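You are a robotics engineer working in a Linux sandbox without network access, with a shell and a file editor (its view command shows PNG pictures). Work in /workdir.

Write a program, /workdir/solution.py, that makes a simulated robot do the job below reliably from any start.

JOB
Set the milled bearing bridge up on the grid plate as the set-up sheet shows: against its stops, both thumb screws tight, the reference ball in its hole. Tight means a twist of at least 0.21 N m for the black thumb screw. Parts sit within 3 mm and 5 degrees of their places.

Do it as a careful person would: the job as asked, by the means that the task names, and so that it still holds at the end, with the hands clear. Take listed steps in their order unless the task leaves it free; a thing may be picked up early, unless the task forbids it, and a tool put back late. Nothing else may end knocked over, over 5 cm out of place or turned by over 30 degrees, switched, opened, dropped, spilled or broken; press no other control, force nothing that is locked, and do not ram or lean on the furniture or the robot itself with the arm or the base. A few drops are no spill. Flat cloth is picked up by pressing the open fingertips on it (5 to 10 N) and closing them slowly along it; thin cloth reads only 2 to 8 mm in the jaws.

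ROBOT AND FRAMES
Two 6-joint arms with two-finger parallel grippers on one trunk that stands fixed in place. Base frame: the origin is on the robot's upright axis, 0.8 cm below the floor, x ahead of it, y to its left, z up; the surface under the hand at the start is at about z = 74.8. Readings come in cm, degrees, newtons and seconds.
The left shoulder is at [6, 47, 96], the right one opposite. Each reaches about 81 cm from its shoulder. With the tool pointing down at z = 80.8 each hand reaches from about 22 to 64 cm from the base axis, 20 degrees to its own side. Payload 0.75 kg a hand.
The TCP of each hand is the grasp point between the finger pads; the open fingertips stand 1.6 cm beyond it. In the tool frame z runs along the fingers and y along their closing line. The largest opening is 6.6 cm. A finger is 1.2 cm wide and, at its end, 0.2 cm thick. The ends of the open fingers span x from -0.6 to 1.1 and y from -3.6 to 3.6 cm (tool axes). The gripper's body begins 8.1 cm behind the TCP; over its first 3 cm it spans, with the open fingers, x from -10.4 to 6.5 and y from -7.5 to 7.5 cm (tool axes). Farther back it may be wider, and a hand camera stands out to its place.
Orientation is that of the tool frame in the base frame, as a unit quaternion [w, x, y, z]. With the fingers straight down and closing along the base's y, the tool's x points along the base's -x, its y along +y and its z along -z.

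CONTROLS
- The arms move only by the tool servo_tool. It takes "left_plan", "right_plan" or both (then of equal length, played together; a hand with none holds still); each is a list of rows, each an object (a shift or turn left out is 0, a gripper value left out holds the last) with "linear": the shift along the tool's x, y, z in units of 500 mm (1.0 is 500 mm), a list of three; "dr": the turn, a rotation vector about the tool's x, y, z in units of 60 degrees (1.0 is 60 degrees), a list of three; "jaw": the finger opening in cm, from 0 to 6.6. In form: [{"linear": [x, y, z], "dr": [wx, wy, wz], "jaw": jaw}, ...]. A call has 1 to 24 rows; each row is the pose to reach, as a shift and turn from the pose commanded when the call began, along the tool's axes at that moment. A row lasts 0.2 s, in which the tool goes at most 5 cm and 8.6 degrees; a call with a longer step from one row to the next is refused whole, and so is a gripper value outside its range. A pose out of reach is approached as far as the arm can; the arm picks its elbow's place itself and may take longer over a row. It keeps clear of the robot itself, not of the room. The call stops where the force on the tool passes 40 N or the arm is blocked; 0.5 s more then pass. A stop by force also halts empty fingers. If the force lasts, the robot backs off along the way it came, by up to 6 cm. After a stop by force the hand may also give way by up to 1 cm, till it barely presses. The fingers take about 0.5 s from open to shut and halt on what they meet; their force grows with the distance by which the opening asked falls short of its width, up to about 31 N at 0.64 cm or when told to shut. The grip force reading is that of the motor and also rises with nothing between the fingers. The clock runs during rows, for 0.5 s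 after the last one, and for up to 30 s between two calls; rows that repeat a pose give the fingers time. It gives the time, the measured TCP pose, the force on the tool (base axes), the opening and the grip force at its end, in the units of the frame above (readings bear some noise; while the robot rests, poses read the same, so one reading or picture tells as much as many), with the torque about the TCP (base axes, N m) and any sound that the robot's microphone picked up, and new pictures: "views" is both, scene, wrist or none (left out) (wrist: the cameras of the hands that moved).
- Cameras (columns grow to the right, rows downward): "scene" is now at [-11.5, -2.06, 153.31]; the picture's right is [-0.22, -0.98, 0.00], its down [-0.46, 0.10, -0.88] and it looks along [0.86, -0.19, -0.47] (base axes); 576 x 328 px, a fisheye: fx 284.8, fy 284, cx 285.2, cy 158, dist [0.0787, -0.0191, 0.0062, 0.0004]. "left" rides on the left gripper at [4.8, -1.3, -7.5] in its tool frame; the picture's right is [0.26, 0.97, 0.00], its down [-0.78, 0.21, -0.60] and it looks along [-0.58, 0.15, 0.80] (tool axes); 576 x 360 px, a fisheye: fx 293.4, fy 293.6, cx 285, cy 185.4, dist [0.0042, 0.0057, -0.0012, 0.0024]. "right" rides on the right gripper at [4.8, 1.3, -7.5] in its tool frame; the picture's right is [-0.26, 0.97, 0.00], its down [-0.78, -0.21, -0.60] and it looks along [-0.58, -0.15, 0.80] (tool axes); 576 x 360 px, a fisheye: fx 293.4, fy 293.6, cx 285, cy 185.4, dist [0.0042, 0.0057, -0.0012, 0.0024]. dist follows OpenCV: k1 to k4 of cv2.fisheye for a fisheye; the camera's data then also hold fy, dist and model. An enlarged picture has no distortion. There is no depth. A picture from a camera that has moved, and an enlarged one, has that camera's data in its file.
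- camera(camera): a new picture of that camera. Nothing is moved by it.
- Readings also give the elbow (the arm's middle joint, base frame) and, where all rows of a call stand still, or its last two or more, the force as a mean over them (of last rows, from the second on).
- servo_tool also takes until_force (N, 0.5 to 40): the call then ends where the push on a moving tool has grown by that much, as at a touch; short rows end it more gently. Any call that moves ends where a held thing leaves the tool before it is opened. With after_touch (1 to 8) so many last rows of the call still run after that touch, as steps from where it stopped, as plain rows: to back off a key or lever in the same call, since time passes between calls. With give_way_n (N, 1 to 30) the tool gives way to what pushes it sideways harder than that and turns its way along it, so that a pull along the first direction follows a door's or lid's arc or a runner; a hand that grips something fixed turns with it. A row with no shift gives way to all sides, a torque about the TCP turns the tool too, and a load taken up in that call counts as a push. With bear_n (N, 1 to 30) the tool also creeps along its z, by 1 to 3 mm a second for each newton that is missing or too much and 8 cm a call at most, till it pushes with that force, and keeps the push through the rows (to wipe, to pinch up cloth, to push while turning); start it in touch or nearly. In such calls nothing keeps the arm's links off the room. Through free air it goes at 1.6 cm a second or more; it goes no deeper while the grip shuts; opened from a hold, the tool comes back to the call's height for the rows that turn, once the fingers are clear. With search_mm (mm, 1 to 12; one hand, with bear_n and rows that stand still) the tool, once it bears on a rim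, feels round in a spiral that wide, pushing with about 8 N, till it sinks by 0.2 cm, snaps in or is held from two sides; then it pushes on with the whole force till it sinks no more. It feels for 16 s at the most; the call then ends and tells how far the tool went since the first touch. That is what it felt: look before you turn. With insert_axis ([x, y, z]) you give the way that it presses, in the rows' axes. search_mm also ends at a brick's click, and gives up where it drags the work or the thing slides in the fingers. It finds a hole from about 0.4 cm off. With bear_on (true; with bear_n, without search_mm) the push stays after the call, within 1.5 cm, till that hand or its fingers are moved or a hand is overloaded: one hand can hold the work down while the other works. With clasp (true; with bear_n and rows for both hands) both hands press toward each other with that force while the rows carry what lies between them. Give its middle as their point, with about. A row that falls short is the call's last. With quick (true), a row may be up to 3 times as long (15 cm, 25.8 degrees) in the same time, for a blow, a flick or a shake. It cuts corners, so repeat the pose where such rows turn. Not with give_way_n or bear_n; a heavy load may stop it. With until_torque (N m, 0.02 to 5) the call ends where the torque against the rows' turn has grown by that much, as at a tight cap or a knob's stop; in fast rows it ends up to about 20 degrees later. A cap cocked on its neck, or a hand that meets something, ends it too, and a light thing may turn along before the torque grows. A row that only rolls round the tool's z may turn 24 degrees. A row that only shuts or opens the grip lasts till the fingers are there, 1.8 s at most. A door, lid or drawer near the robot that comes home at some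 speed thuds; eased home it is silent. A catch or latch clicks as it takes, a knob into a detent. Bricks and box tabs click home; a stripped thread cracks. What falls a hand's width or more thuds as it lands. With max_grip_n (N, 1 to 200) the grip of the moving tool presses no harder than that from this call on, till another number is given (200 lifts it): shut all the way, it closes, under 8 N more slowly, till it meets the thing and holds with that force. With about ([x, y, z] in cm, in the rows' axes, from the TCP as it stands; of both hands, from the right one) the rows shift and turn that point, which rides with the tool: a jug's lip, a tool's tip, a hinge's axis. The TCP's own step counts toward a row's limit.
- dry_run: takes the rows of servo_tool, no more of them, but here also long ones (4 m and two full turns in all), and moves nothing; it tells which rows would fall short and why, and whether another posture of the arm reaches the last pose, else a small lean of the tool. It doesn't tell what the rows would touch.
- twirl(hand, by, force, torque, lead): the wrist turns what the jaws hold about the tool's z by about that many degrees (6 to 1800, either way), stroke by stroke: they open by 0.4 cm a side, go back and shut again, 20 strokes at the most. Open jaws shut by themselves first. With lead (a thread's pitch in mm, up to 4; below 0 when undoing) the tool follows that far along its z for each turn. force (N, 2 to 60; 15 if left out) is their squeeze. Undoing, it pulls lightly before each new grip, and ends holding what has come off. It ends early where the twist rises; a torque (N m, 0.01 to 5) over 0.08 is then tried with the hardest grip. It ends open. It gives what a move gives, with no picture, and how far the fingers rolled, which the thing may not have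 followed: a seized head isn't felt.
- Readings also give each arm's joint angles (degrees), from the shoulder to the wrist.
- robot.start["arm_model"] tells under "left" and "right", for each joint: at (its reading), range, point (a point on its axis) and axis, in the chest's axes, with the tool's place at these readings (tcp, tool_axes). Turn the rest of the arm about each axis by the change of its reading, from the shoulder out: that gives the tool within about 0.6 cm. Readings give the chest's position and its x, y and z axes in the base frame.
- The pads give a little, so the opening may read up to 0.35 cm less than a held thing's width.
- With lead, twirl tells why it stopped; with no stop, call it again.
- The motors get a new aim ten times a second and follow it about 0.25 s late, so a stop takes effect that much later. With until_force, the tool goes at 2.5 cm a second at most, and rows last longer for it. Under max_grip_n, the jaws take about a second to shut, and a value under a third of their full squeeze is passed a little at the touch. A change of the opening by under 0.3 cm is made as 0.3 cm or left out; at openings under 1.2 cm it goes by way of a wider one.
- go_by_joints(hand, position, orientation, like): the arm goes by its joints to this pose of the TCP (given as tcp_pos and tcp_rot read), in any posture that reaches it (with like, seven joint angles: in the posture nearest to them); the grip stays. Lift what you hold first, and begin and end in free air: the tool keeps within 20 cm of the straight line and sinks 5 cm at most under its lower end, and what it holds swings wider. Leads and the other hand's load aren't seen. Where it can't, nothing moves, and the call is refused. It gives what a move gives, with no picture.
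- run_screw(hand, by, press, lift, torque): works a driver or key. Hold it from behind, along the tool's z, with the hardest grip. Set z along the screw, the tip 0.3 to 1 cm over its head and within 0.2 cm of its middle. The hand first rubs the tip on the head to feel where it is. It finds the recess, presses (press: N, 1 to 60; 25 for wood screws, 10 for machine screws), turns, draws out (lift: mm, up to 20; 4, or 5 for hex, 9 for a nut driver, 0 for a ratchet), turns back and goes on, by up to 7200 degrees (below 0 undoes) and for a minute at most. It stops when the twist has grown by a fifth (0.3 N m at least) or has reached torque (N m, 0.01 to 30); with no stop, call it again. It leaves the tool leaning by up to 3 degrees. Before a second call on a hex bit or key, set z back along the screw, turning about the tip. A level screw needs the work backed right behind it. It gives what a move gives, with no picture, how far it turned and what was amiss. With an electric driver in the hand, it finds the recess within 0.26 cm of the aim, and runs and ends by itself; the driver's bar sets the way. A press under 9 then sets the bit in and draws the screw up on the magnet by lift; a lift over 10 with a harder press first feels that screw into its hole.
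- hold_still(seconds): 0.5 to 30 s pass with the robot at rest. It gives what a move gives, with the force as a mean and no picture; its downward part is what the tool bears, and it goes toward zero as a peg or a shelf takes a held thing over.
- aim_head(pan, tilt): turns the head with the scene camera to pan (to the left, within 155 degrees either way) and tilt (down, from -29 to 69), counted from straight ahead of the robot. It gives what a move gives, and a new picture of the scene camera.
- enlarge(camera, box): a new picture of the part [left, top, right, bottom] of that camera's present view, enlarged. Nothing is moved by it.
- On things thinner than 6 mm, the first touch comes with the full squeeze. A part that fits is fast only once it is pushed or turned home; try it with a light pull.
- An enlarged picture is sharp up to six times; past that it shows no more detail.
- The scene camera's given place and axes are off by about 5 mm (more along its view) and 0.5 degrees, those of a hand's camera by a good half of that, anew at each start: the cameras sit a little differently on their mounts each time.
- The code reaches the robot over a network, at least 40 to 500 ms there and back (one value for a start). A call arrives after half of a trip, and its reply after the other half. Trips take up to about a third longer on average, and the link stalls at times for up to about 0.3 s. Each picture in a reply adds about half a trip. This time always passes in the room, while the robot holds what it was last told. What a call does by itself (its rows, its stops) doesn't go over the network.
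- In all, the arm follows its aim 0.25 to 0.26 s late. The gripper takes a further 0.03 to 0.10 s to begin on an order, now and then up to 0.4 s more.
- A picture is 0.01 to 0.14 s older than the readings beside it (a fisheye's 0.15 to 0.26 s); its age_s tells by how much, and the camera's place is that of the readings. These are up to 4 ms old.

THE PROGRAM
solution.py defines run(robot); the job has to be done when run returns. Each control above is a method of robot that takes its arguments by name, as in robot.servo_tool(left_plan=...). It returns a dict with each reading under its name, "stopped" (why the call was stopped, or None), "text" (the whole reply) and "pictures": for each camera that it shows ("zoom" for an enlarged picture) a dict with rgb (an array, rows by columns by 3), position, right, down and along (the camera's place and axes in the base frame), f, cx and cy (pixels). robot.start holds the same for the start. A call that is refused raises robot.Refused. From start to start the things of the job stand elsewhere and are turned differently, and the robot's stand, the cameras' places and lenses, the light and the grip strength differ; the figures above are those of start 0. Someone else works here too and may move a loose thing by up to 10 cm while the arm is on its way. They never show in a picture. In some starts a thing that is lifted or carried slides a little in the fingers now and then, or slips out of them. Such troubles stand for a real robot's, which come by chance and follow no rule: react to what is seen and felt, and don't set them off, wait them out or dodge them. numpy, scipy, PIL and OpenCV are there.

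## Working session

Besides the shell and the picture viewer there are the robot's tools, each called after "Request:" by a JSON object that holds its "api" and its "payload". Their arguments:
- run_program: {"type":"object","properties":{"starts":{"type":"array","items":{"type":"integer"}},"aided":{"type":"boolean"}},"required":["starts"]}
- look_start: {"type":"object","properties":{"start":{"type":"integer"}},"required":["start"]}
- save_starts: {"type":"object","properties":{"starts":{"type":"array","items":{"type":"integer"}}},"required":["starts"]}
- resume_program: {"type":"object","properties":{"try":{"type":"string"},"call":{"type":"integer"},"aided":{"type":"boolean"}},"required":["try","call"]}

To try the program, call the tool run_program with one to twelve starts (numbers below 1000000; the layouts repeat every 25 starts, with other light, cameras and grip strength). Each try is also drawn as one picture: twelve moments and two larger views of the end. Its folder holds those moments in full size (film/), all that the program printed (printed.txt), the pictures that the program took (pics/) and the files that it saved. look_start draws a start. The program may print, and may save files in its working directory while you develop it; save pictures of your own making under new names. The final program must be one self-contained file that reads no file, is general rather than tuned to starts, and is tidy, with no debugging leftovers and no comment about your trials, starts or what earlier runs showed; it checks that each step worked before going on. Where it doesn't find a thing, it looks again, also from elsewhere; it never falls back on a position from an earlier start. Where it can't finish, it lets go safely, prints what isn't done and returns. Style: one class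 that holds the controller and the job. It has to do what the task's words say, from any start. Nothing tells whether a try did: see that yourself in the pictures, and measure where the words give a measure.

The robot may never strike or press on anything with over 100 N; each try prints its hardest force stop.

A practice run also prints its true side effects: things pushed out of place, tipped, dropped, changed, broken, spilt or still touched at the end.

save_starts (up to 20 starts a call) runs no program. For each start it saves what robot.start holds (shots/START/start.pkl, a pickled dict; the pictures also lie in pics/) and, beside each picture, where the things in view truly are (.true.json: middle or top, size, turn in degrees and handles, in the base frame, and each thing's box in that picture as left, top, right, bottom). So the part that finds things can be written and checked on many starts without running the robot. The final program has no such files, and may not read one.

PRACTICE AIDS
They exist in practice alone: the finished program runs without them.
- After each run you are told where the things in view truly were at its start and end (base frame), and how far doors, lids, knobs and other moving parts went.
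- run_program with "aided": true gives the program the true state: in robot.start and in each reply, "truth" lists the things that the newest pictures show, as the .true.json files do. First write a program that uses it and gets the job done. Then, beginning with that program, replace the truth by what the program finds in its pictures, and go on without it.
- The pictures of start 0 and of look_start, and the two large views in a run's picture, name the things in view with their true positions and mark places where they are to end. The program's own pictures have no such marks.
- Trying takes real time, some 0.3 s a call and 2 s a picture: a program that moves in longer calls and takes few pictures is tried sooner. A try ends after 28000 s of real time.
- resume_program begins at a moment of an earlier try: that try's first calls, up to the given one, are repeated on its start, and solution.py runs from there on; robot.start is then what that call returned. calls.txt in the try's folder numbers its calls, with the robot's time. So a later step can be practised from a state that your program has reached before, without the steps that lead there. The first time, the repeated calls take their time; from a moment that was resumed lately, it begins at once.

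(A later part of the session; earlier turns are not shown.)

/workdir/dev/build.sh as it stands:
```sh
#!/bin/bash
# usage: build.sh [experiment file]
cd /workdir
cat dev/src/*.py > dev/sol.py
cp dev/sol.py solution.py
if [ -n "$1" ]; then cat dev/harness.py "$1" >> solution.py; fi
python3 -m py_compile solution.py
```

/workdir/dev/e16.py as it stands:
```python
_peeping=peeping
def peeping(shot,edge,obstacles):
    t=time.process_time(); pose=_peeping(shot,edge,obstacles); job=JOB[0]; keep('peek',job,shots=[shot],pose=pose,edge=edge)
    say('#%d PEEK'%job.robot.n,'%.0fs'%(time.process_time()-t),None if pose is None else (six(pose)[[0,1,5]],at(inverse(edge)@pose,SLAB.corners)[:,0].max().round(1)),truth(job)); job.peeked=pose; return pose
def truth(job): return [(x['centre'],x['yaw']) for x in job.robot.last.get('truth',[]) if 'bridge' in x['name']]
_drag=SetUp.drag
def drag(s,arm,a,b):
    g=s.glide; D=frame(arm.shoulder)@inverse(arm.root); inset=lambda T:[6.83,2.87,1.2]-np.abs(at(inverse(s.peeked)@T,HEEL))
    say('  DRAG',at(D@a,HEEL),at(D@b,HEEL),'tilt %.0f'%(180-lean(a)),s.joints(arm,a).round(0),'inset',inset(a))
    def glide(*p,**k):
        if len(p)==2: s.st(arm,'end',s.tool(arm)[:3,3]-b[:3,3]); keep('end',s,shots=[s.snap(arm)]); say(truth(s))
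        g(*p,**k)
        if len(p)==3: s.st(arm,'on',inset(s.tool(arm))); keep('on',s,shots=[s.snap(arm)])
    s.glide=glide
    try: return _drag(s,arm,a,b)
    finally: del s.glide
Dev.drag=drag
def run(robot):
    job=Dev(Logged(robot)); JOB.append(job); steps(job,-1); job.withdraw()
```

```bash
cd /workdir && bash dev/build.sh dev/e16.py
```

```text
(no output)
```

Request:
{"api": "run_program", "payload": {"starts": [325,599,329,330,331,332,333,334,335,336,337,338], "aided": true}}

```text
start 325: the program ran to its end; ended at 1499 s after 613 calls; force stops 0; side effects: none; picture: runs/054_start325/film.png
truly, at the start (base frame, cm): blue support middle [49.9, 17.1, 76.4], turned -76.0 degrees; red stop pin middle [51.0, 13.0, 77.4], turned -76.0 degrees; blue support middle [52.0, 8.9, 76.4], turned -76.0 degrees; red stop pin middle [54.6, 18.3, 77.4], turned -76.0 degrees; blue support middle [55.6, 14.2, 76.4], turned -76.0 degrees; red stop pin middle [56.7, 10.1, 77.4], turned -76.0 degrees; reference ball middle [57.7, 6.1, 78.4], turned -76.0 degrees; milled bearing bridge middle [54.8, -47.0, 75.8], turned -102.0 degrees; yellow clamp middle [67.9, -37.6, 77.5], turned -76.0 degrees; yellow clamp middle [73.1, -36.3, 77.5], turned -76.0 degrees; black thumb screw middle [75.9, -47.3, 78.3], turned -76.0 degrees
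truly, at the end (base frame, cm): blue support middle [58.4, -14.1, 76.6], turned -152.0 degrees; red stop pin middle [56.9, -8.2, 77.6], turned -138.0 degrees; blue support middle [60.5, -10.4, 76.6], turned -126.0 degrees; blue support middle [62.8, -19.1, 76.6], turned -138.0 degrees; red stop pin middle [63.5, -9.7, 77.6], turned -127.0 degrees; reference ball middle [70.1, -23.5, 78.6], turned -75.0 degrees; milled bearing bridge middle [61.2, -14.7, 79.8], turned -75.0 degrees; yellow clamp middle [59.5, -6.8, 77.7], turned -76.0 degrees; yellow clamp middle [63.7, -22.8, 77.7], turned 106.0 degrees; black thumb screw middle [59.8, -7.5, 79.1], turned -64.0 degrees; black thumb screw middle [63.5, -22.1, 79.1], turned -113.0 degrees

start 599: the program ran to its end; ended at 1264 s after 525 calls; force stops 0; side effects: none; picture: runs/054_start599/film.png
truly, at the start (base frame, cm): blue support middle [56.7, -12.4, 76.3], turned -126.0 degrees; red stop pin middle [54.2, -15.7, 77.2], turned -126.0 degrees; reference ball middle [53.0, -25.3, 78.2], turned -126.0 degrees; yellow clamp middle [25.5, -60.8, 77.4], turned -126.0 degrees; yellow clamp middle [29.8, -64.0, 77.4], turned -126.0 degrees; black thumb screw middle [18.7, -69.9, 78.2], turned -126.0 degrees; black thumb screw middle [23.1, -73.1, 78.2], turned -126.0 degrees; leaflet middle [45.5, -76.6, 87.3], turned -139.0 degrees
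truly, at the end (base frame, cm): blue support middle [37.8, -38.6, 76.5], turned -88.0 degrees; red stop pin middle [39.1, -47.0, 77.5], turned -159.0 degrees; red stop pin middle [41.4, -33.7, 77.5], turned -89.0 degrees; red stop pin middle [44.4, -39.7, 77.5], turned -148.0 degrees; reference ball middle [37.9, -53.6, 78.4], turned -167.0 degrees; milled bearing bridge middle [38.9, -41.3, 79.6], turned -127.0 degrees; yellow clamp middle [34.4, -48.2, 77.6], turned 54.0 degrees; yellow clamp middle [44.2, -35.0, 77.6], turned -126.0 degrees; black thumb screw middle [34.8, -47.6, 79.0], turned -90.0 degrees; black thumb screw middle [43.8, -35.5, 79.0], turned -87.0 degrees; leaflet middle [45.5, -76.6, 87.3], turned -139.0 degrees

start 329: the program ran to its end; ended at 1496 s after 609 calls; force stops 0; side effects: none; picture: runs/054_start329/film.png
truly, at the start (base frame, cm): blue support middle [51.4, 31.0, 75.9], turned -83.0 degrees; red stop pin middle [52.0, 26.8, 76.8], turned -83.0 degrees; blue support middle [52.5, 22.7, 75.9], turned -83.0 degrees; red stop pin middle [56.2, 31.6, 76.8], turned -83.0 degrees; blue support middle [56.7, 27.5, 75.9], turned -83.0 degrees; red stop pin middle [57.3, 23.3, 76.8], turned -83.0 degrees; reference ball middle [57.8, 19.1, 77.9], turned -83.0 degrees; milled bearing bridge middle [41.0, -24.8, 75.2], turned -68.0 degrees; yellow clamp middle [62.6, -25.5, 77.0], turned -83.0 degrees; yellow clamp middle [67.9, -24.8, 77.0], turned -83.0 degrees; black thumb screw middle [64.0, -36.7, 77.8], turned -83.0 degrees; black thumb screw middle [69.4, -36.0, 77.8], turned -83.0 degrees
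truly, at the end (base frame, cm): blue support middle [56.0, -1.0, 76.1], turned -47.0 degrees; red stop pin middle [55.2, 5.1, 77.1], turned -60.0 degrees; reference ball middle [66.5, -11.7, 78.1], turned -82.0 degrees; milled bearing bridge middle [58.6, -2.0, 79.2], turned -82.0 degrees; yellow clamp middle [60.2, -10.2, 77.2], turned 100.0 degrees; yellow clamp middle [58.1, 6.1, 77.2], turned -82.0 degrees; black thumb screw middle [58.2, 5.4, 78.6], turned -23.0 degrees; black thumb screw middle [60.2, -9.5, 78.6], turned -96.0 degrees

start 330: the program ran to its end; ended at 1334 s after 606 calls; force stops 0; side effects: none; picture: runs/054_start330/film.png
truly, at the start (base frame, cm): blue support middle [49.8, 31.2, 76.1], turned -80.0 degrees; red stop pin middle [50.5, 27.0, 77.1], turned -80.0 degrees; blue support middle [51.2, 22.9, 76.1], turned -80.0 degrees; red stop pin middle [54.5, 32.0, 77.1], turned -80.0 degrees; blue support middle [55.2, 27.8, 76.1], turned -80.0 degrees; red stop pin middle [55.9, 23.7, 77.1], turned -80.0 degrees; reference ball middle [56.6, 19.5, 78.1], turned -80.0 degrees; milled bearing bridge middle [46.7, -29.6, 75.5], turned -87.0 degrees; yellow clamp middle [63.0, -24.9, 77.2], turned -80.0 degrees; yellow clamp middle [68.3, -24.0, 77.2], turned -80.0 degrees; black thumb screw middle [64.9, -36.1, 78.0], turned -80.0 degrees; black thumb screw middle [70.2, -35.2, 78.0], turned -80.0 degrees; set-up sheet middle [81.3, 26.3, 87.1], turned -77.0 degrees
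truly, at the end (base frame, cm): blue support middle [55.6, -0.6, 76.3], turned -53.0 degrees; red stop pin middle [54.6, 5.4, 77.3], turned -105.0 degrees; red stop pin middle [61.0, 3.3, 77.3], turned -47.0 degrees; reference ball middle [66.4, -11.0, 78.3], turned -102.0 degrees; milled bearing bridge middle [58.2, -1.6, 79.5], turned -81.0 degrees; yellow clamp middle [57.5, 6.5, 77.4], turned -80.0 degrees; yellow clamp middle [60.1, -9.7, 77.4], turned 101.0 degrees; black thumb screw middle [60.0, -9.0, 78.8], turned -75.0 degrees; black thumb screw middle [57.5, 5.8, 78.8], turned -104.0 degrees

start 331: the program ran to its end; ended at 1119 s after 513 calls; force stops 3, the hardest at 40 N; side effects: none; picture: runs/054_start331/film.png
truly, at the start (base frame, cm): blue support middle [46.9, 33.3, 76.8], turned -78.0 degrees; red stop pin middle [47.7, 29.2, 77.7], turned -78.0 degrees; blue support middle [48.6, 25.1, 76.8], turned -78.0 degrees; red stop pin middle [51.6, 34.3, 77.7], turned -78.0 degrees; blue support middle [52.4, 30.2, 76.8], turned -78.0 degrees; red stop pin middle [53.3, 26.1, 77.7], turned -78.0 degrees; reference ball middle [54.1, 22.0, 78.8], turned -78.0 degrees; milled bearing bridge middle [39.1, -19.6, 76.1], turned -96.0 degrees; yellow clamp middle [62.1, -22.2, 77.9], turned -78.0 degrees; yellow clamp middle [67.4, -21.1, 77.9], turned -78.0 degrees; black thumb screw middle [64.4, -33.3, 78.7], turned -78.0 degrees; black thumb screw middle [69.7, -32.2, 78.7], turned -78.0 degrees
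truly, at the end (base frame, cm): 
Traceback (most recent call last):
  File "solution.py", line 1753, in steps
    job.step(SHEET[k][0],SHEET[k][2]); checkpoint(job,k)
    ~~~~~~~~^^^^^^^^^^^^^^^^^^^^^^^^^
  File "solution.py", line 1612, in step
    raise RuntimeError(problem)
RuntimeError: the screw is not seen in the fingers

start 332: the program ran to its end; ended at 1430 s after 599 calls; force stops 0; side effects: none; picture: runs/054_start332/film.png
truly, at the start (base frame, cm): blue support middle [51.4, 28.3, 75.3], turned -87.0 degrees; red stop pin middle [51.6, 24.1, 76.3], turned -87.0 degrees; blue support middle [51.8, 19.9, 75.3], turned -87.0 degrees; red stop pin middle [56.1, 28.6, 76.3], turned -87.0 degrees; blue support middle [56.4, 24.4, 75.3], turned -87.0 degrees; red stop pin middle [56.6, 20.2, 76.3], turned -87.0 degrees; reference ball middle [56.9, 16.0, 77.3], turned -87.0 degrees; milled bearing bridge middle [45.7, -32.8, 74.6], turned -71.0 degrees; yellow clamp middle [58.3, -28.9, 76.4], turned -87.0 degrees; yellow clamp middle [63.7, -28.6, 76.4], turned -87.0 degrees; black thumb screw middle [59.0, -40.2, 77.2], turned -87.0 degrees; black thumb screw middle [64.4, -39.9, 77.2], turned -87.0 degrees
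truly, at the end (base frame, cm): blue support middle [53.6, -3.9, 75.5], turned -65.0 degrees; red stop pin middle [53.3, 2.0, 76.5], turned -144.0 degrees; reference ball middle [63.3, -15.4, 77.5], turned -107.0 degrees; milled bearing bridge middle [56.3, -5.3, 78.6], turned -87.0 degrees; yellow clamp middle [56.2, 2.9, 76.6], turned -88.0 degrees; yellow clamp middle [57.2, -13.5, 76.6], turned 92.0 degrees; black thumb screw middle [57.1, -12.8, 78.0], turned -91.0 degrees; black thumb screw middle [56.3, 2.2, 78.0], turned -102.0 degrees

start 333: the program ran to its end; ended at 2183 s after 509 calls; force stops 0; side effects: none; picture: runs/054_start333/film.png
truly, at the start (base frame, cm): blue support middle [56.9, -13.2, 76.3], turned -127.0 degrees; red stop pin middle [54.4, -16.6, 77.2], turned -127.0 degrees; blue support middle [51.9, -19.9, 76.3], turned -127.0 degrees; red stop pin middle [60.8, -16.1, 77.2], turned -127.0 degrees; reference ball middle [53.1, -26.1, 78.2], turned -127.0 degrees; milled bearing bridge middle [17.2, -53.4, 75.6], turned -133.0 degrees; yellow clamp middle [25.0, -61.1, 77.4], turned -127.0 degrees; yellow clamp middle [29.3, -64.4, 77.4], turned -127.0 degrees; black thumb screw middle [18.2, -70.2, 78.2], turned -127.0 degrees; black thumb screw middle [22.5, -73.4, 78.2], turned -127.0 degrees; leaflet middle [39.2, -76.4, 87.3], turned -125.0 degrees
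truly, at the end (base frame, cm): blue support middle [37.7, -39.1, 76.5], turned -87.0 degrees; red stop pin middle [44.3, -40.4, 77.5], turned -108.0 degrees; blue support middle [41.9, -38.6, 76.5], turned -145.0 degrees; red stop pin middle [41.3, -34.4, 77.5], turned -98.0 degrees; blue support middle [36.4, -45.7, 76.5], turned -99.0 degrees; red stop pin middle [38.8, -47.5, 77.5], turned -156.0 degrees; reference ball middle [53.1, -26.1, 78.2], turned -127.0 degrees; milled bearing bridge middle [18.7, -54.0, 75.6], turned -144.0 degrees; yellow clamp middle [25.0, -61.1, 77.4], turned -127.0 degrees; yellow clamp middle [29.3, -64.4, 77.4], turned -127.0 degrees; black thumb screw middle [18.2, -70.2, 78.2], turned -127.0 degrees; black thumb screw middle [22.5, -73.4, 78.2], turned -127.0 degrees; leaflet middle [39.2, -76.4, 87.3], turned -125.0 degrees
Traceback (most recent call last):
  File "solution.py", line 1753, in steps
    job.step(SHEET[k][0],SHEET[k][2]); checkpoint(job,k)
    ~~~~~~~~^^^^^^^^^^^^^^^^^^^^^^^^^
  File "solution.py", line 1611, in step
    raise RuntimeError(f"no {kind} was found that a hand can bring to its place")
RuntimeError: no bridge was found that a hand can bring to its place

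start 334: the program ran to its end; ended at 1336 s after 596 calls; force stops 0; side effects: none; picture: runs/054_start334/film.png
truly, at the start (base frame, cm): blue support middle [51.4, 24.1, 75.7], turned -89.0 degrees; red stop pin middle [51.5, 19.9, 76.7], turned -89.0 degrees; blue support middle [51.5, 15.7, 75.7], turned -89.0 degrees; red stop pin middle [56.2, 24.2, 76.7], turned -89.0 degrees; blue support middle [56.3, 20.0, 75.7], turned -89.0 degrees; red stop pin middle [56.3, 15.8, 76.7], turned -89.0 degrees; reference ball middle [56.4, 11.6, 77.7], turned -89.0 degrees; milled bearing bridge middle [42.4, -39.6, 75.1], turned -92.0 degrees; yellow clamp middle [56.0, -33.3, 76.8], turned -89.0 degrees; yellow clamp middle [61.4, -33.2, 76.8], turned -89.0 degrees; black thumb screw middle [56.2, -44.6, 77.6], turned -89.0 degrees; black thumb screw middle [61.6, -44.5, 77.6], turned -89.0 degrees
truly, at the end (base frame, cm): blue support middle [52.3, -8.1, 75.9], turned -29.0 degrees; red stop pin middle [52.2, -2.1, 76.9], turned -136.0 degrees; reference ball middle [61.5, -20.0, 77.9], turned -140.0 degrees; milled bearing bridge middle [54.9, -9.5, 79.0], turned -89.0 degrees; yellow clamp middle [55.4, -17.8, 77.0], turned 93.0 degrees; yellow clamp middle [55.2, -1.4, 77.0], turned -89.0 degrees; black thumb screw middle [55.4, -17.1, 78.4], turned -89.0 degrees; black thumb screw middle [55.2, -2.1, 78.4], turned -122.0 degrees

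start 335: the program ran to its end; ended at 1351 s after 608 calls; force stops 0; side effects: none; picture: runs/054_start335/film.png
truly, at the start (base frame, cm): blue support middle [50.6, 28.6, 75.9], turned -85.0 degrees; red stop pin middle [50.9, 24.5, 76.9], turned -85.0 degrees; blue support middle [51.3, 20.3, 75.9], turned -85.0 degrees; red stop pin middle [55.3, 29.1, 76.9], turned -85.0 degrees; blue support middle [55.7, 24.9, 75.9], turned -85.0 degrees; reference ball middle [56.5, 16.5, 77.9], turned -85.0 degrees; milled bearing bridge middle [37.1, -31.0, 75.3], turned -74.0 degrees; yellow clamp middle [59.4, -28.3, 77.0], turned -85.0 degrees; yellow clamp middle [64.8, -27.8, 77.0], turned -85.0 degrees; black thumb screw middle [60.4, -39.6, 77.8], turned -85.0 degrees; black thumb screw middle [65.8, -39.1, 77.8], turned -85.0 degrees; set-up sheet middle [80.4, 22.4, 86.9], turned -69.0 degrees
truly, at the end (base frame, cm): blue support middle [53.9, -3.5, 76.1], turned -149.0 degrees; red stop pin middle [53.3, 2.6, 77.1], turned -153.0 degrees; reference ball middle [63.9, -14.6, 78.1], turned -102.0 degrees; milled bearing bridge middle [56.5, -4.6, 79.3], turned -85.0 degrees; yellow clamp middle [56.2, 3.5, 77.2], turned -85.0 degrees; yellow clamp middle [57.7, -12.9, 77.2], turned 97.0 degrees; black thumb screw middle [57.7, -12.2, 78.6], turned -85.0 degrees; black thumb screw middle [56.3, 2.7, 78.6], turned -107.0 degrees

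start 336: the program ran to its end; ended at 1078 s after 460 calls; force stops 0; side effects: none; picture: runs/054_start336/film.png
truly, at the start (base frame, cm): blue support middle [61.6, -41.8, 76.7], turned -134.0 degrees; red stop pin middle [58.7, -44.8, 77.7], turned -134.0 degrees; reference ball middle [56.2, -54.1, 78.7], turned -134.0 degrees; milled bearing bridge middle [15.4, -66.1, 76.1], turned -158.0 degrees; yellow clamp middle [24.0, -85.4, 77.8], turned -134.0 degrees; yellow clamp middle [27.9, -89.2, 77.8], turned -134.0 degrees; black thumb screw middle [16.1, -93.5, 78.6], turned -134.0 degrees; black thumb screw middle [19.9, -97.3, 78.6], turned -134.0 degrees; leaflet middle [47.1, -105.1, 87.7], turned -137.0 degrees
truly, at the end (base frame, cm): reference ball middle [37.3, -80.0, 78.9], turned -179.0 degrees; milled bearing bridge middle [40.0, -68.0, 80.0], turned -134.0 degrees; yellow clamp middle [46.1, -62.4, 78.0], turned -134.0 degrees; yellow clamp middle [34.6, -74.2, 78.0], turned 46.0 degrees; black thumb screw middle [45.6, -62.9, 79.4], turned -128.0 degrees; black thumb screw middle [35.1, -73.7, 79.4], turned -103.0 degrees

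start 337: the program ran to its end; ended at 1459 s after 643 calls; force stops 0; side effects: none; picture: runs/054_start337/film.png
truly, at the start (base frame, cm): blue support middle [50.5, 32.3, 75.9], turned -81.0 degrees; red stop pin middle [51.2, 28.1, 76.9], turned -81.0 degrees; blue support middle [51.8, 24.0, 75.9], turned -81.0 degrees; red stop pin middle [55.3, 33.0, 76.9], turned -81.0 degrees; blue support middle [55.9, 28.9, 75.9], turned -81.0 degrees; red stop pin middle [56.6, 24.7, 76.9], turned -81.0 degrees; reference ball middle [57.2, 20.6, 77.9], turned -81.0 degrees; milled bearing bridge middle [55.0, -25.1, 75.3], turned -78.0 degrees; yellow clamp middle [63.2, -23.9, 77.0], turned -81.0 degrees; yellow clamp middle [68.6, -23.0, 77.0], turned -81.0 degrees; black thumb screw middle [65.0, -35.1, 77.8], turned -81.0 degrees; black thumb screw middle [70.4, -34.2, 77.8], turned -81.0 degrees
truly, at the end (base frame, cm): blue support middle [56.0, 0.4, 76.1], turned -59.0 degrees; red stop pin middle [55.0, 6.5, 77.2], turned -100.0 degrees; reference ball middle [66.8, -10.0, 78.1], turned -111.0 degrees; milled bearing bridge middle [58.8, -0.4, 79.3], turned -81.0 degrees; yellow clamp middle [57.9, 7.6, 77.2], turned -80.0 degrees; yellow clamp middle [60.4, -8.7, 77.2], turned 102.0 degrees; black thumb screw middle [60.4, -8.0, 78.6], turned -91.0 degrees; black thumb screw middle [58.0, 6.8, 78.6], turned -76.0 degrees

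start 338: the program ran to its end; ended at 1426 s after 596 calls; force stops 0; side effects: none; picture: runs/054_start338/film.png
truly, at the start (base frame, cm): blue support middle [49.6, 31.2, 76.4], turned -83.0 degrees; red stop pin middle [50.1, 27.1, 77.4], turned -83.0 degrees; blue support middle [50.6, 22.9, 76.4], turned -83.0 degrees; red stop pin middle [54.4, 31.8, 77.4], turned -83.0 degrees; blue support middle [54.9, 27.7, 76.4], turned -83.0 degrees; red stop pin middle [55.4, 23.5, 77.4], turned -83.0 degrees; reference ball middle [55.9, 19.3, 78.4], turned -83.0 degrees; milled bearing bridge middle [36.4, -18.8, 75.8], turned -45.0 degrees; yellow clamp middle [60.3, -25.3, 77.5], turned -83.0 degrees; yellow clamp middle [65.6, -24.7, 77.5], turned -83.0 degrees; black thumb screw middle [61.7, -36.6, 78.3], turned -83.0 degrees; black thumb screw middle [67.0, -35.9, 78.3], turned -83.0 degrees
truly, at the end (base frame, cm): red stop pin middle [53.2, 5.2, 77.6], turned -103.0 degrees; red stop pin middle [59.6, 2.9, 77.6], turned -61.0 degrees; reference ball middle [64.3, -11.6, 78.6], turned -131.0 degrees; milled bearing bridge middle [56.7, -1.9, 79.8], turned -83.0 degrees; yellow clamp middle [56.2, 6.3, 77.7], turned -82.0 degrees; yellow clamp middle [58.0, -10.1, 77.7], turned 99.0 degrees; black thumb screw middle [58.0, -9.3, 79.1], turned -109.0 degrees; black thumb screw middle [56.2, 5.6, 79.1], turned -128.0 degrees
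```

```bash
cd /workdir && awk '/CHECKPOINT 8/{f=1} f' runs/054_start331/trace.txt | grep -v stroke | cut -c1-170 | head -70; echo ......; grep -v "^   fit\|settle\|sink\|jaws\|dip\|grid" runs/054_start333/trace.txt | cut -c1-200 | head -60
```

```text
CHECKPOINT 8 call 286 t 630.7
#286 TAKE screw right tilt 52 width 2.8 cost 2.5 [35.   5.7  3.4  0.   0.  -0.4]
   fit[37] spot screw pose [35.07  5.66  3.35] d [ 0.02 -0.04 -0.05] [ 0.7 -0.   0.3] merit 0.72
  #290 settle [-0.16 -0.1  -0.36] turn [-0.5  0.3 -0.3] q [ 23.  48.  73. -70.  33.  91.] gap 4.2 F [-2.  5. -1.]
  #291 sink [0.04 0.1  0.09] gap 4.2 F [-3.  9. -3.]
  #292 jaws 0 [ 0.08 -0.03 -0.01] gap 2.66 F [-3. 10.  1.]
#293 PUT screw [-7.5  0.   4.2  0.   0.   0. ]
   grid None shift [0. 0. 0.]
   fit[38] hand screw pose [-4.7  -3.67 11.13] d [ 0.   -0.06  0.06] [ 2.7 -0.3 -0.4] merit 0.86
   fit[39] hand clamp pose [-10.41  -0.01   0.04] d [ 0.06 -0.03  0.03] [ 0.8  0.7 -0.1] merit 0.77
  #304 settle [-0.32  0.05  0.08] [0.18 0.22 0.4 ] [ 0.28 -0.    0.2 ] [ 0.28  0.12 -0.09] [ 0.22 -0.1  -0.43] [ 0.03 -0.29 -0.72] turn [-0.4 -0.1 -0.1] q [ 47.  61.  37.
  #305 dip 1.30 [ 0.11 -0.27 -1.99] tip [-7.39 -0.21  3.36] gap 2.64 F [-6.  7. -2.]
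  #306 sink [ 0.03 -0.05 -0.22] gap 2.64 F [  7. -10.  -3.]
   !!#308 servo_tool stopped in row 8 (right hand): the force on the tool passed its limit  []
  #308 sink [ 0.15 -0.01  0.2 ] gap 2.66 F [-6. 10.  0.]
#308 TROUBLE RuntimeError: the right arm was stopped: stopped in row 8 (right hand): the force on the tool passed its limit at 40 N (the readings are from after the stop)
   !!#309 servo_tool stopped in row 3 (right hand): the force on the tool passed its limit  []
#309 TROUBLE RuntimeError: the right arm was stopped: stopped in row 3 (right hand): the force on the tool passed its limit at 40 N (the readings are from after the stop)
   !!#310 servo_tool stopped in row 3 (right hand): the force on the tool passed its limit  []
#310 TROUBLE RuntimeError: the right arm was stopped: stopped in row 3 (right hand): the force on the tool passed its limit at 40 N (the readings are from after the stop)
  #311 jaws 4.2 [-0.06 -0.03  0.01] gap 4.16 F [-3.  4. -0.]
   fit[40] find screw pose [-6.12 -3.52  1.37] d [0.16 0.15 0.13] [-0.8  0.3 -5.4] merit 0.45
   fit[41] find screw pose [-7.81 -3.26  7.68] d [-0.19 -0.2  -0.22] [-4.3 -0.6  1.2] merit 0.50
   fit[42] find screw pose [-6.61 -6.68  4.53] d [0.06 0.03 0.04] [0.9 2.3 2.5] merit 0.42
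   fit[43] find screw pose [-2.32 -3.42  0.93] d [-0.09 -0.11 -0.12] [ 1.6  8.2 -1.2] merit 0.40
   fit[44] find screw pose [-8.12  0.69  1.31] d [ 0.16 -0.    0.01] [-3.3 -1.1 -5. ] merit 0.39
   fit[45] find screw pose [-11.34  -2.38   0.99] d [ 0.11 -0.1  -0.07] [-0.5 -7.8 -1.5] merit 0.48
   fit[46] find screw pose [-11.31  -5.61   4.46] d [0.36 0.23 0.23] [-0.4 -9.3  8.1] merit 0.42
   fit[47] find screw pose [-11.51  -1.95   4.61] d [-0.4   0.25  0.25] [ 0.1 -3.8 -2.5] merit 0.42
   fit[48] find screw pose [-12.43   1.79   0.98] d [ 0.6 -0.2 -0.2] [ 2.4  0.4 -0.4] merit 0.28
   fit[49] find screw pose [-12.75   2.8   -0.87] d [ 0.16 -0.06 -0.05] [ 0.2 -0.  -1.2] merit 0.27
   fit[50] find screw pose [35.87  8.98  4.42] d [ 0.12 -0.25 -0.19] [-2.4 -7.7  5.8] merit 0.20
   fit[51] find screw pose [34.74  5.68  7.78] d [-0.2   0.01 -0.12] [ 0.5 -4.7  0.6] merit 0.30
   fit[52] find screw pose [33.1   8.32  4.33] d [0.01 0.03 0.02] [-1.4 -5.4 -0.6] merit 0.29
   fit[53] find screw pose [39.87 13.8   2.76] d [-0.03  0.14  0.11] [-3.2 -4.1 -0.5] merit 0.34
   fit[54] find screw pose [37.33  9.41  4.68] d [-0.05  0.03 -0.01] [-5.4  1.4 -0.6] merit 0.30
   fit[55] find screw pose [-11.26  -8.76  -1.03] d [ 0.19 -0.01 -0.02] [ 0.1 -8.8  9.4] merit 0.39
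   fit[56] find screw pose [-11.5   -9.46   1.19] d [ 0.05 -0.06 -0.04] [ 0.1 -0.3 -1.4] merit 0.36
   fit[57] find screw pose [-12.63  -6.84   1.19] d [-0.13 -0.    0.02] [2.7 1.  4.8] merit 0.34
   fit[58] find screw pose [-12.66  -9.56   4.49] d [-0.11  0.07  0.03] [-0.9  0.3  4. ] merit 0.33
   fit[59] find screw pose [ 3.85 -4.57  1.16] d [ 0.23 -0.22 -0.14] [-1.1 -2.8  2.8] merit 0.31
   fit[60] find screw pose [ 3.03 -7.42  4.32] d [ 0.09 -0.2  -0.15] [-0.7 -1.5  2.3] merit 0.30
   fit[61] find screw pose [ 3.52 -6.3   4.34] d [-0.05 -0.02 -0.04] [ 1.5  1.9 -1.8] merit 0.32
   fit[62] find screw pose [ 6.76 -6.17  4.54] d [0.03 0.06 0.03] [ 0.  -3.4 -3.5] merit 0.42
   fit[63] find screw pose [ 4.26 -3.36  1.09] d [-0.06 -0.05 -0.05] [2.1 3.7 0.4] merit 0.31
   fit[64] find screw pose [-6.57 -6.64  4.5 ] d [-0.09  0.07  0.06] [0.4 0.1 2.2] merit 0.40
   fit[65] find screw pose [-6.06 -3.31  1.56] d [0.07 0.52 0.48] [-0.7 -6.9  2. ] merit 0.48
   fit[66] find screw pose [-7.82 -3.33  7.72] d [-0.09 -0.14 -0.18] [-5.2 -0.2  0.8] merit 0.50
   fit[67] find screw pose [-0.28 -4.67  1.19] d [-0.02  0.04  0.03] [-0.6 -3.5  0. ] merit 0.39
   fit[68] find screw pose [-0.85 -7.56  4.19] d [0.06 0.01 0.01] [ -1.6 -11.2   1.5] merit 0.42
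   fit[69] find screw pose [ 3.74 -4.44  1.17] d [ 0.   -0.08 -0.05] [-0.4  0.6  2.2] merit 0.36
   fit[70] find screw pose [ 0.11 -4.3   1.12] d [-0.21 -0.1  -0.11] [-0.2 -0.2 -0.3] merit 0.41
   fit[71] find screw pose [-0.55 -7.38  4.47] d [-0.17  0.05 -0.02] [-0.5  2.2  2.2] merit 0.38
   fit[72] find screw pose [ 3.12 -7.4   4.44] d [ 0.12 -0.06 -0.07] [-0.  -3.6 -3.2] merit 0.33
   fit[73] find screw pose [ 5.8  -5.72  4.53] d [-0.13  0.02 -0.02] [ 0.1 -5.1  0.4] merit 0.30
   fit[74] find screw pose [37.2   9.43  4.55] d [-0.01  0.01  0.04] [ 2.9 -2.2 -1. ] merit 0.29
   fit[75] find screw pose [35.83  8.97  4.43] d [-0.   -0.2  -0.21] [-2.4 -9.7  4.6] merit 0.20
   fit[76] find screw pose [39.29 14.67  2.72] d [-0.18  0.21  0.07] [-0.2 -0.9 -0.1] merit 0.28
   fit[77] find screw pose [37.25  9.34  5.75] d [0.21 0.21 0.39] [ 1.5 -5.8  0.4] merit 0.30
   fit[78] find screw pose [32.35  8.58  4.06] d [-0.03  0.07  0.05] [ 2.8  7.7 -2.9] merit 0.42
   fit[79] find screw pose [13.22 -0.91  1.23] d [0. 0. 0.] [0. 0. 0.] merit 0.00
   fit[80] find screw pose [-5.58 -9.53 -0.79] d [ 0.19 -0.24  0.01] [-0.6 -0.3  2.7] merit 0.44
   fit[81] find screw pose [-7.81 -3.57  4.39] d [-0.2   0.04 -0.01] [-0.4 -1.8 -0.6] merit 0.31
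   fit[82] find screw pose [ 3.56 -5.56  4.43] d [0. 0. 0.] [0. 0. 0.] merit 0.00
   fit[83] find screw pose [6.77 2.99 1.07] d [-0.1  -0.14 -0.21] [-1.6  1.1 -1.8] merit 0.32
   fit[84] find screw pose [-9.74 -2.48  4.07] d [ 0.26 -0.12  0.05] [-3.2  1.6  0.7] merit 0.50
   fit[85] find screw pose [-3.08 -5.57  4.44] d [0.07 0.06 0.04] [-1.8  0.5 -4.3] merit 0.48
   fit[86] find screw pose [-9.69 -2.97  3.54] d [0.16 0.2  0.14] [ 1.6  1.6 -1.1] merit 0.43
   fit[87] find screw pose [-7.93  0.64  1.35] d [-0.09  0.55  0.16] [ 0.8 -2.1 -7.8] merit 0.39
   fit[88] find screw pose [-5.72 -5.73  4.6 ] d [ 0.45 -0.05  0.13] [ 1.4  2.4 -9.5] merit 0.49
......
  #22 found scene support 0s [-33.8  -3.3  -0.3   0.    0.    2.5] [-25.4  -3.3  -0.3   0.    0.   -1.6] [-29.6   1.5  -0.3   0.    0.    1.9]
  #22 found scene pin 0s [-29.6  -3.4  -0.3   0.    0.    1.7] [-33.8   1.5  -0.3   0.    0.    1.1] [-25.4   1.4  -0.3   0.    0.   -0.9]
  #22 found scene ball 0s [-21.2   1.5  -0.3   0.    0.    0.3]
  #23 found scene clamp 1s [21.4  0.3 -0.3  0.   0.   0.1] [21.4  5.7 -0.3  0.   0.  -0.1] [ 26.    0.3  -0.3   0.    0.  179.7]
  #38 found right screw 0s [35.1  0.3  3.4  0.   0.   0.5] [35.1  5.7  3.4  0.   0.   0.7]
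   !!#53 servo_tool None ["right hand out of reach, approached as far as the arm can: row 11 (row 11: the arm would meet the robot's body; short by 0.4 cm and 1.0 degrees)"]
#58 PEEK 8s (array([ 22.01, -10.52, 174.72]), np.float64(6.8)) [([17.2, -53.4, 75.6], -133.0)]
  DRAG [ 22.72 -50.25  75.06] [ 24.45 -51.25  75.06] tilt 30 [-19.  21. 138.   9.  52.   7.] inset [1.4 1.4 0. ]
  #61 on [ 1.4   1.27 -0.14] gap 0.0 F [-2.  7. -4.]
  #63 end [ 0.15 -1.11  0.03] gap 0.0 F [  2. -11.  23.]
[([17.6, -53.5, 75.6], -135.0)]
  #69 found scene bridge 10s [  13.2   14.1   -2.     1.8    6.3 -178. ]
  #79 found scene bridge 2s [-27.2  -6.3   1.8  -8.5   5.    4.5]
  #93 found right bridge 13s [ 11.5  -1.    1.9   8.9  -3.5 -90.7]
   !!#96 servo_tool None ["right hand out of reach, approached as far as the arm can: row 16 (row 16: the arm would meet the robot's body; short by 0.5 cm and 2.0 degrees)"]
  #102 found right bridge 11s [ 20.8   8.2   1.3 -23.9   2.8   0.9]
plate [  38.92  -40.67   75.65   -0.     -0.   -126.76] [0, 5]
CHECKPOINT p call 114 t 402.0
#114 TAKE support right tilt 5 width 1.6 cost 1.3 [-25.4  -3.3  -0.3   0.    0.   -1.6]
#120 PUT support [-4.5  0.   0.   0.   0.   0. ]
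CHECKPOINT 0 call 130 t 441.7
#130 TAKE support right tilt 18 width 1.6 cost 0.7 [-29.6   1.5  -0.3   0.    0.    1.9]
#137 PUT support [4.5 0.  0.  0.  0.  0. ]
CHECKPOINT 1 call 146 t 473.4
#146 TAKE support right tilt 18 width 1.6 cost 0.7 [-33.8  -3.3  -0.3   0.    0.    2.5]
#153 PUT support [-1.5 -3.   0.   0.   0.   0. ]
CHECKPOINT 2 call 163 t 509.0
#163 TAKE pin right tilt 18 width 1.2 cost 0.7 [-29.6  -3.4  -0.3   0.    0.    1.7]
#170 PUT pin [-4.5  3.   0.   0.   0.   0. ]
CHECKPOINT 3 call 180 t 543.0
#180 TAKE pin right tilt 5 width 1.2 cost 1.3 [-25.4   1.4  -0.3   0.    0.   -0.9]
#186 PUT pin [4.5 3.  0.  0.  0.  0. ]
CHECKPOINT 4 call 195 t 573.5
#195 TAKE pin right tilt 18 width 1.2 cost 0.7 [-33.8   1.5  -0.3   0.    0.    1.1]
#202 PUT pin [-7.5 -3.   0.   0.   0.   0. ]
CHECKPOINT 5 call 211 t 605.9
  #219 found scene bridge 3s [  -5.7   -9.2    2.2   -4.8  -14.1 -176.6] [ -5.8 -10.2   1.8 -28.8   5.4   6.7]
  #236 found right bridge 12s [ 11.8  -2.    3.2   8.9  -2.3 -90.9]
   !!#239 servo_tool None ["right hand out of reach, approached as far as the arm can: row 16 (row 16: the arm would meet the robot's body; short by 0.6 cm and 2.0 degrees)"]
#258 PEEK 6s (array([ 22.24, -10.36, 170.72]), np.float64(7.0)) [([17.6, -53.5, 75.6], -136.0)]
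  DRAG [ 22.92 -50.87  75.06] [ 24.73 -51.71  75.06] tilt 30 [-17.  21. 136.   5.  53.   4.] inset [1.4 1.4 0. ]
  #261 on [ 1.34  1.25 -0.09] gap 0.0 F [-1.  2. -2.]
  #263 end [ 0.25 -1.21  0.01] gap 0.0 F [  2. -12.  27.]
[([18.0, -53.6, 75.6], -138.0)]
  #269 found scene bridge 9s [  13.2   14.1   -2.     1.8    6.5 -177.9]
  #286 found right bridge 13s [ 11.8  -1.7   3.2   4.5  -5.9 -89.5]
   !!#289 servo_tool None ["right hand out of reach, approached as far as the arm can: row 16 (row 16: the arm would meet the robot's body; short by 0.4 cm and 2.0 degrees)"]
#308 PEEK 7s (array([ 22.  ,  -9.79, 170.72]), np.float64(7.6)) [([18.0, -53.6, 75.6], -138.0)]
  DRAG [ 23.52 -51.02  75.06] [ 25.16 -52.16  75.06] tilt 28 [-17.  21. 137.   5.  52.   4.] inset [ 1.4  1.4 -0. ]
  #311 on [ 1.29  1.16 -0.08] gap 0.0 F [-3. 10. -1.]
  #313 end [ 0.01 -1.26  0.01] gap 0.0 F [ -1. -11.  29.]
[([18.2, -53.6, 75.6], -140.0)]
  #331 found right bridge 14s [ 11.8  -1.4   3.2   4.5  -6.3 -89.5]
   !!#336 servo_tool None ["right hand out of reach, approached as far as the arm can: row 10 (row 10: the arm would meet the robot's body; short by 0.9 cm and 3.0 degrees)"]
#353 PEEK 7s (array([ 21.95,  -9.79, 166.72]), np.float64(7.8)) [([18.2, -53.6, 75.6], -141.0)]
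  DRAG [ 23.73 -51.33  75.06] [ 25.14 -52.74  75.06] tilt 26 [-19.  20. 138.   6.  50.   6.] inset [1.4 1.4 0. ]
  #356 on [ 1.38  1.32 -0.16] gap 0.0 F [ 0. -0. -3.]
  #358 end [-0.11 -0.95  0.02] gap 0.0 F [  0. -13.  26.]
[([18.7, -54.0, 75.6], -143.0)]
  #376 found right bridge 13s [ 11.8  -1.5   3.2   4.5  -5.7 -89.6]
```

```bash
cd /workdir && awk '/CHECKPOINT 8/{f=1} f' runs/054_start331/trace.txt | grep -v "stroke\| find " | cut -c1-170 | tail -n +21 | head -60
```

```text
  #311 jaws 4.2 [-0.06 -0.03  0.01] gap 4.16 F [-3.  4. -0.]
  #338 found right screw 6s [ 35.    1.8   4.5  66.1  55.9 -82.4]
  #344 found left screw 5s [  -8.4   -6.2    4.4  105.9   11.8 -133.5]
   fit[99] confirm screw pose [-8.28 -5.8   5.86] d [0.09 0.31 1.51] [-0.4 -1.3 -2.2] merit 0.34
   fit[100] confirm screw pose [-7.62 -5.21  4.87] d [0.77 0.81 0.59] [ 2.2 -4.5 -6.8] merit 0.33
   fit[101] confirm screw pose [-8.22 -6.02  5.95] d [ 0.09 -0.34  0.15] [-0.1 -2.9 -6. ] merit 0.30
  #368 found right screw 3s [ 72.5 -10.2  -0.7  45.8  65.9 -58.7]
   fit[127] confirm screw pose [ 72.51 -10.18  -0.75] d [-0.02  0.02 -0.09] [ 0.3  0.  -0.4] merit 0.00
   fit[128] confirm screw pose [ 72.51 -10.14  -0.72] d [-0.02  0.05 -0.07] [-0.1 -0.1 -0.3] merit 0.00
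   fit[129] confirm screw pose [ 72.5  -10.13  -0.75] d [-0.01  0.05 -0.01] [-0.2 -0.1 -0. ] merit 0.00
#370 TAKE screw right tilt 52 width 2.8 cost 2.5 [35.   0.3  3.4  0.   0.   0.1]
   fit[130] spot screw pose [35.05  0.21  3.38] d [ 0.02 -0.08 -0.  ] [ 0.  -0.5  0.5] merit 0.81
  #374 settle [ 0.2  -0.03  0.03] turn [0.1 0.1 0.1] q [ 28.  46.  76. -66.  52. 104.] gap 4.16 F [ 1. -0. -2.]
  #375 sink [-0.1   0.14  0.25] gap 4.16 F [-1.  3. -1.]
  #376 jaws 0 [0.   0.   0.01] gap 2.68 F [-2.  4. -0.]
#377 PUT screw [-7.5  0.   4.2  0.   0.   0. ]
   grid None shift [0. 0. 0.]
   fit[131] hand screw pose [-4.35 -3.49 10.97] d [ 0.03 -0.04 -0.  ] [0.5 0.5 0. ] merit 0.89
   fit[132] hand clamp pose [-10.48   0.03   0.02] d [ 0.03 -0.06  0.  ] [ 1.1  0.5 -1.6] merit 0.69
  #387 settle [ 0.34  0.04 -0.08] [-0.23  0.11  0.17] [-0.35  0.08  0.09] [-0.17 -0.15 -0.54] [-0.08  0.06  0.47] turn [ 0.3  0.2 -0.2] q [ 48.  59.  42.   7.  28. -11.] 
  #388 dip 0.37 [ 0.15  0.03 -0.45] tip [-7.33 -0.15  3.68] gap 2.64 F [ 3. -5. -2.]
  #389 sink [-0.05 -0.01  0.38] gap 2.64 F [-3.  3.  0.]
  #391 sink [-0.35  0.46  1.94] gap 2.64 F [ 2. -3.  6.]
#391 TROUBLE RuntimeError: the right hand did not get down
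#393 PUT screw [-7.5  0.   4.2  0.   0.   0. ]
   grid None shift [0. 0. 0.]
   fit[133] hand screw pose [-5.16 -3.22 10.57] d [-0.47  0.44  0.09] [ 7.2  5.7 -0.2] merit 0.29
   fit[134] hand screw pose [-4.48 -3.45 10.69] d [0.48 0.17 0.21] [ 5.8 -6.9 -0.6] merit 0.35
   fit[135] hand screw pose [-4.5  -3.45 10.65] d [-0.02  0.02 -0.03] [ 0.8 -0.2 -0. ] merit 0.36
#396 TROUBLE RuntimeError: the screw is not seen in the fingers
#397 PUT screw [-7.5  0.   4.2  0.   0.   0. ]
   grid None shift [0. 0. 0.]
   fit[136] hand screw pose [-4.8  -3.46 10.68] d [-0.29  0.21  0.1 ] [ 3.1  3.2 -0.1] merit 0.26
   fit[137] hand screw pose [-4.47 -3.18 10.62] d [0.18 0.65 0.06] [10.4 -3.1  0.1] merit 0.36
   fit[138] hand screw pose [-4.39 -3.4  10.74] d [ 0.14 -0.26  0.11] [-2.  -2.8 -0.7] merit 0.38
#400 TROUBLE RuntimeError: the screw is not seen in the fingers
#401 PUT screw [-4.5 -6.   3.3  0.   0.   0. ]
   grid (10, 0.08) shift [-0.05  0.05  0.07]
   fit[139] hand screw pose [ -3.5  -10.58   6.29] d [ 0.1  -0.18  0.18] [-3.1 -1.5  0.1] merit 0.22
   fit[140] hand screw pose [-3.18 -9.07  6.01] d [ 0.63  1.77 -0.02] [ 17.3 -10.5  -1.7] merit 0.38
   fit[141] hand screw pose [-3.23 -8.99  5.97] d [-0.03  0.07 -0.04] [-0.2 -0.7 -0.4] merit 0.38
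#404 TROUBLE RuntimeError: the screw is not seen in the fingers
#406 PUT screw [-1.5 -6.   3.3  0.   0.   0. ]
   grid (8, 0.1) shift [0.02 0.01 0.  ]
   fit[142] hand screw pose [ -1.17 -10.48   6.44] d [0.07 0.01 0.2 ] [ 0.6 -0.6  0.1] merit 0.29
   fit[143] hand screw pose [-1.08 -9.94  6.43] d [0.13 0.49 0.2 ] [-1.6  0.7  0.2] merit 0.26
   fit[144] hand screw pose [ -1.21 -10.83   6.55] d [-0.05 -0.54  0.12] [-8.5  0.5 -0.1] merit 0.27
#409 TROUBLE RuntimeError: the screw is not seen in the fingers
#411 PUT screw [-10.5  -6.    3.3   0.    0.    0. ]
   grid None shift [0. 0. 0.]
   fit[145] hand screw pose [-6.84 -8.26  6.31] d [-0.16  0.16  0.16] [1.6 1.5 0. ] merit 0.21
   fit[146] hand screw pose [-7.6  -7.39  6.16] d [-1.15  1.38  0.09] [18.1 12.4 -1.2] merit 0.30
   fit[147] hand screw pose [-7.51 -7.47  6.05] d [ 0.16 -0.1  -0.13] [-1.  -3.1 -0.9] merit 0.34
#415 TROUBLE RuntimeError: the screw is not seen in the fingers
#417 PUT screw [-7.5 -6.   3.3  0.   0.   0. ]
   grid None shift [0. 0. 0.]
   fit[148] hand screw pose [-3.61 -8.21  6.37] d [0.02 0.12 0.06] [2.4 1.8 0.1] merit 0.21
   fit[149] hand screw pose [-3.92 -8.01  6.41] d [-0.36  0.39  0.11] [5.1 4.7 0.2] merit 0.19
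   fit[150] hand screw pose [-3.88 -7.74  6.39] d [-0.28  0.68  0.05] [ 9.4  0.4 -0.4] merit 0.32
#420 TROUBLE RuntimeError: the screw is not seen in the fingers
```

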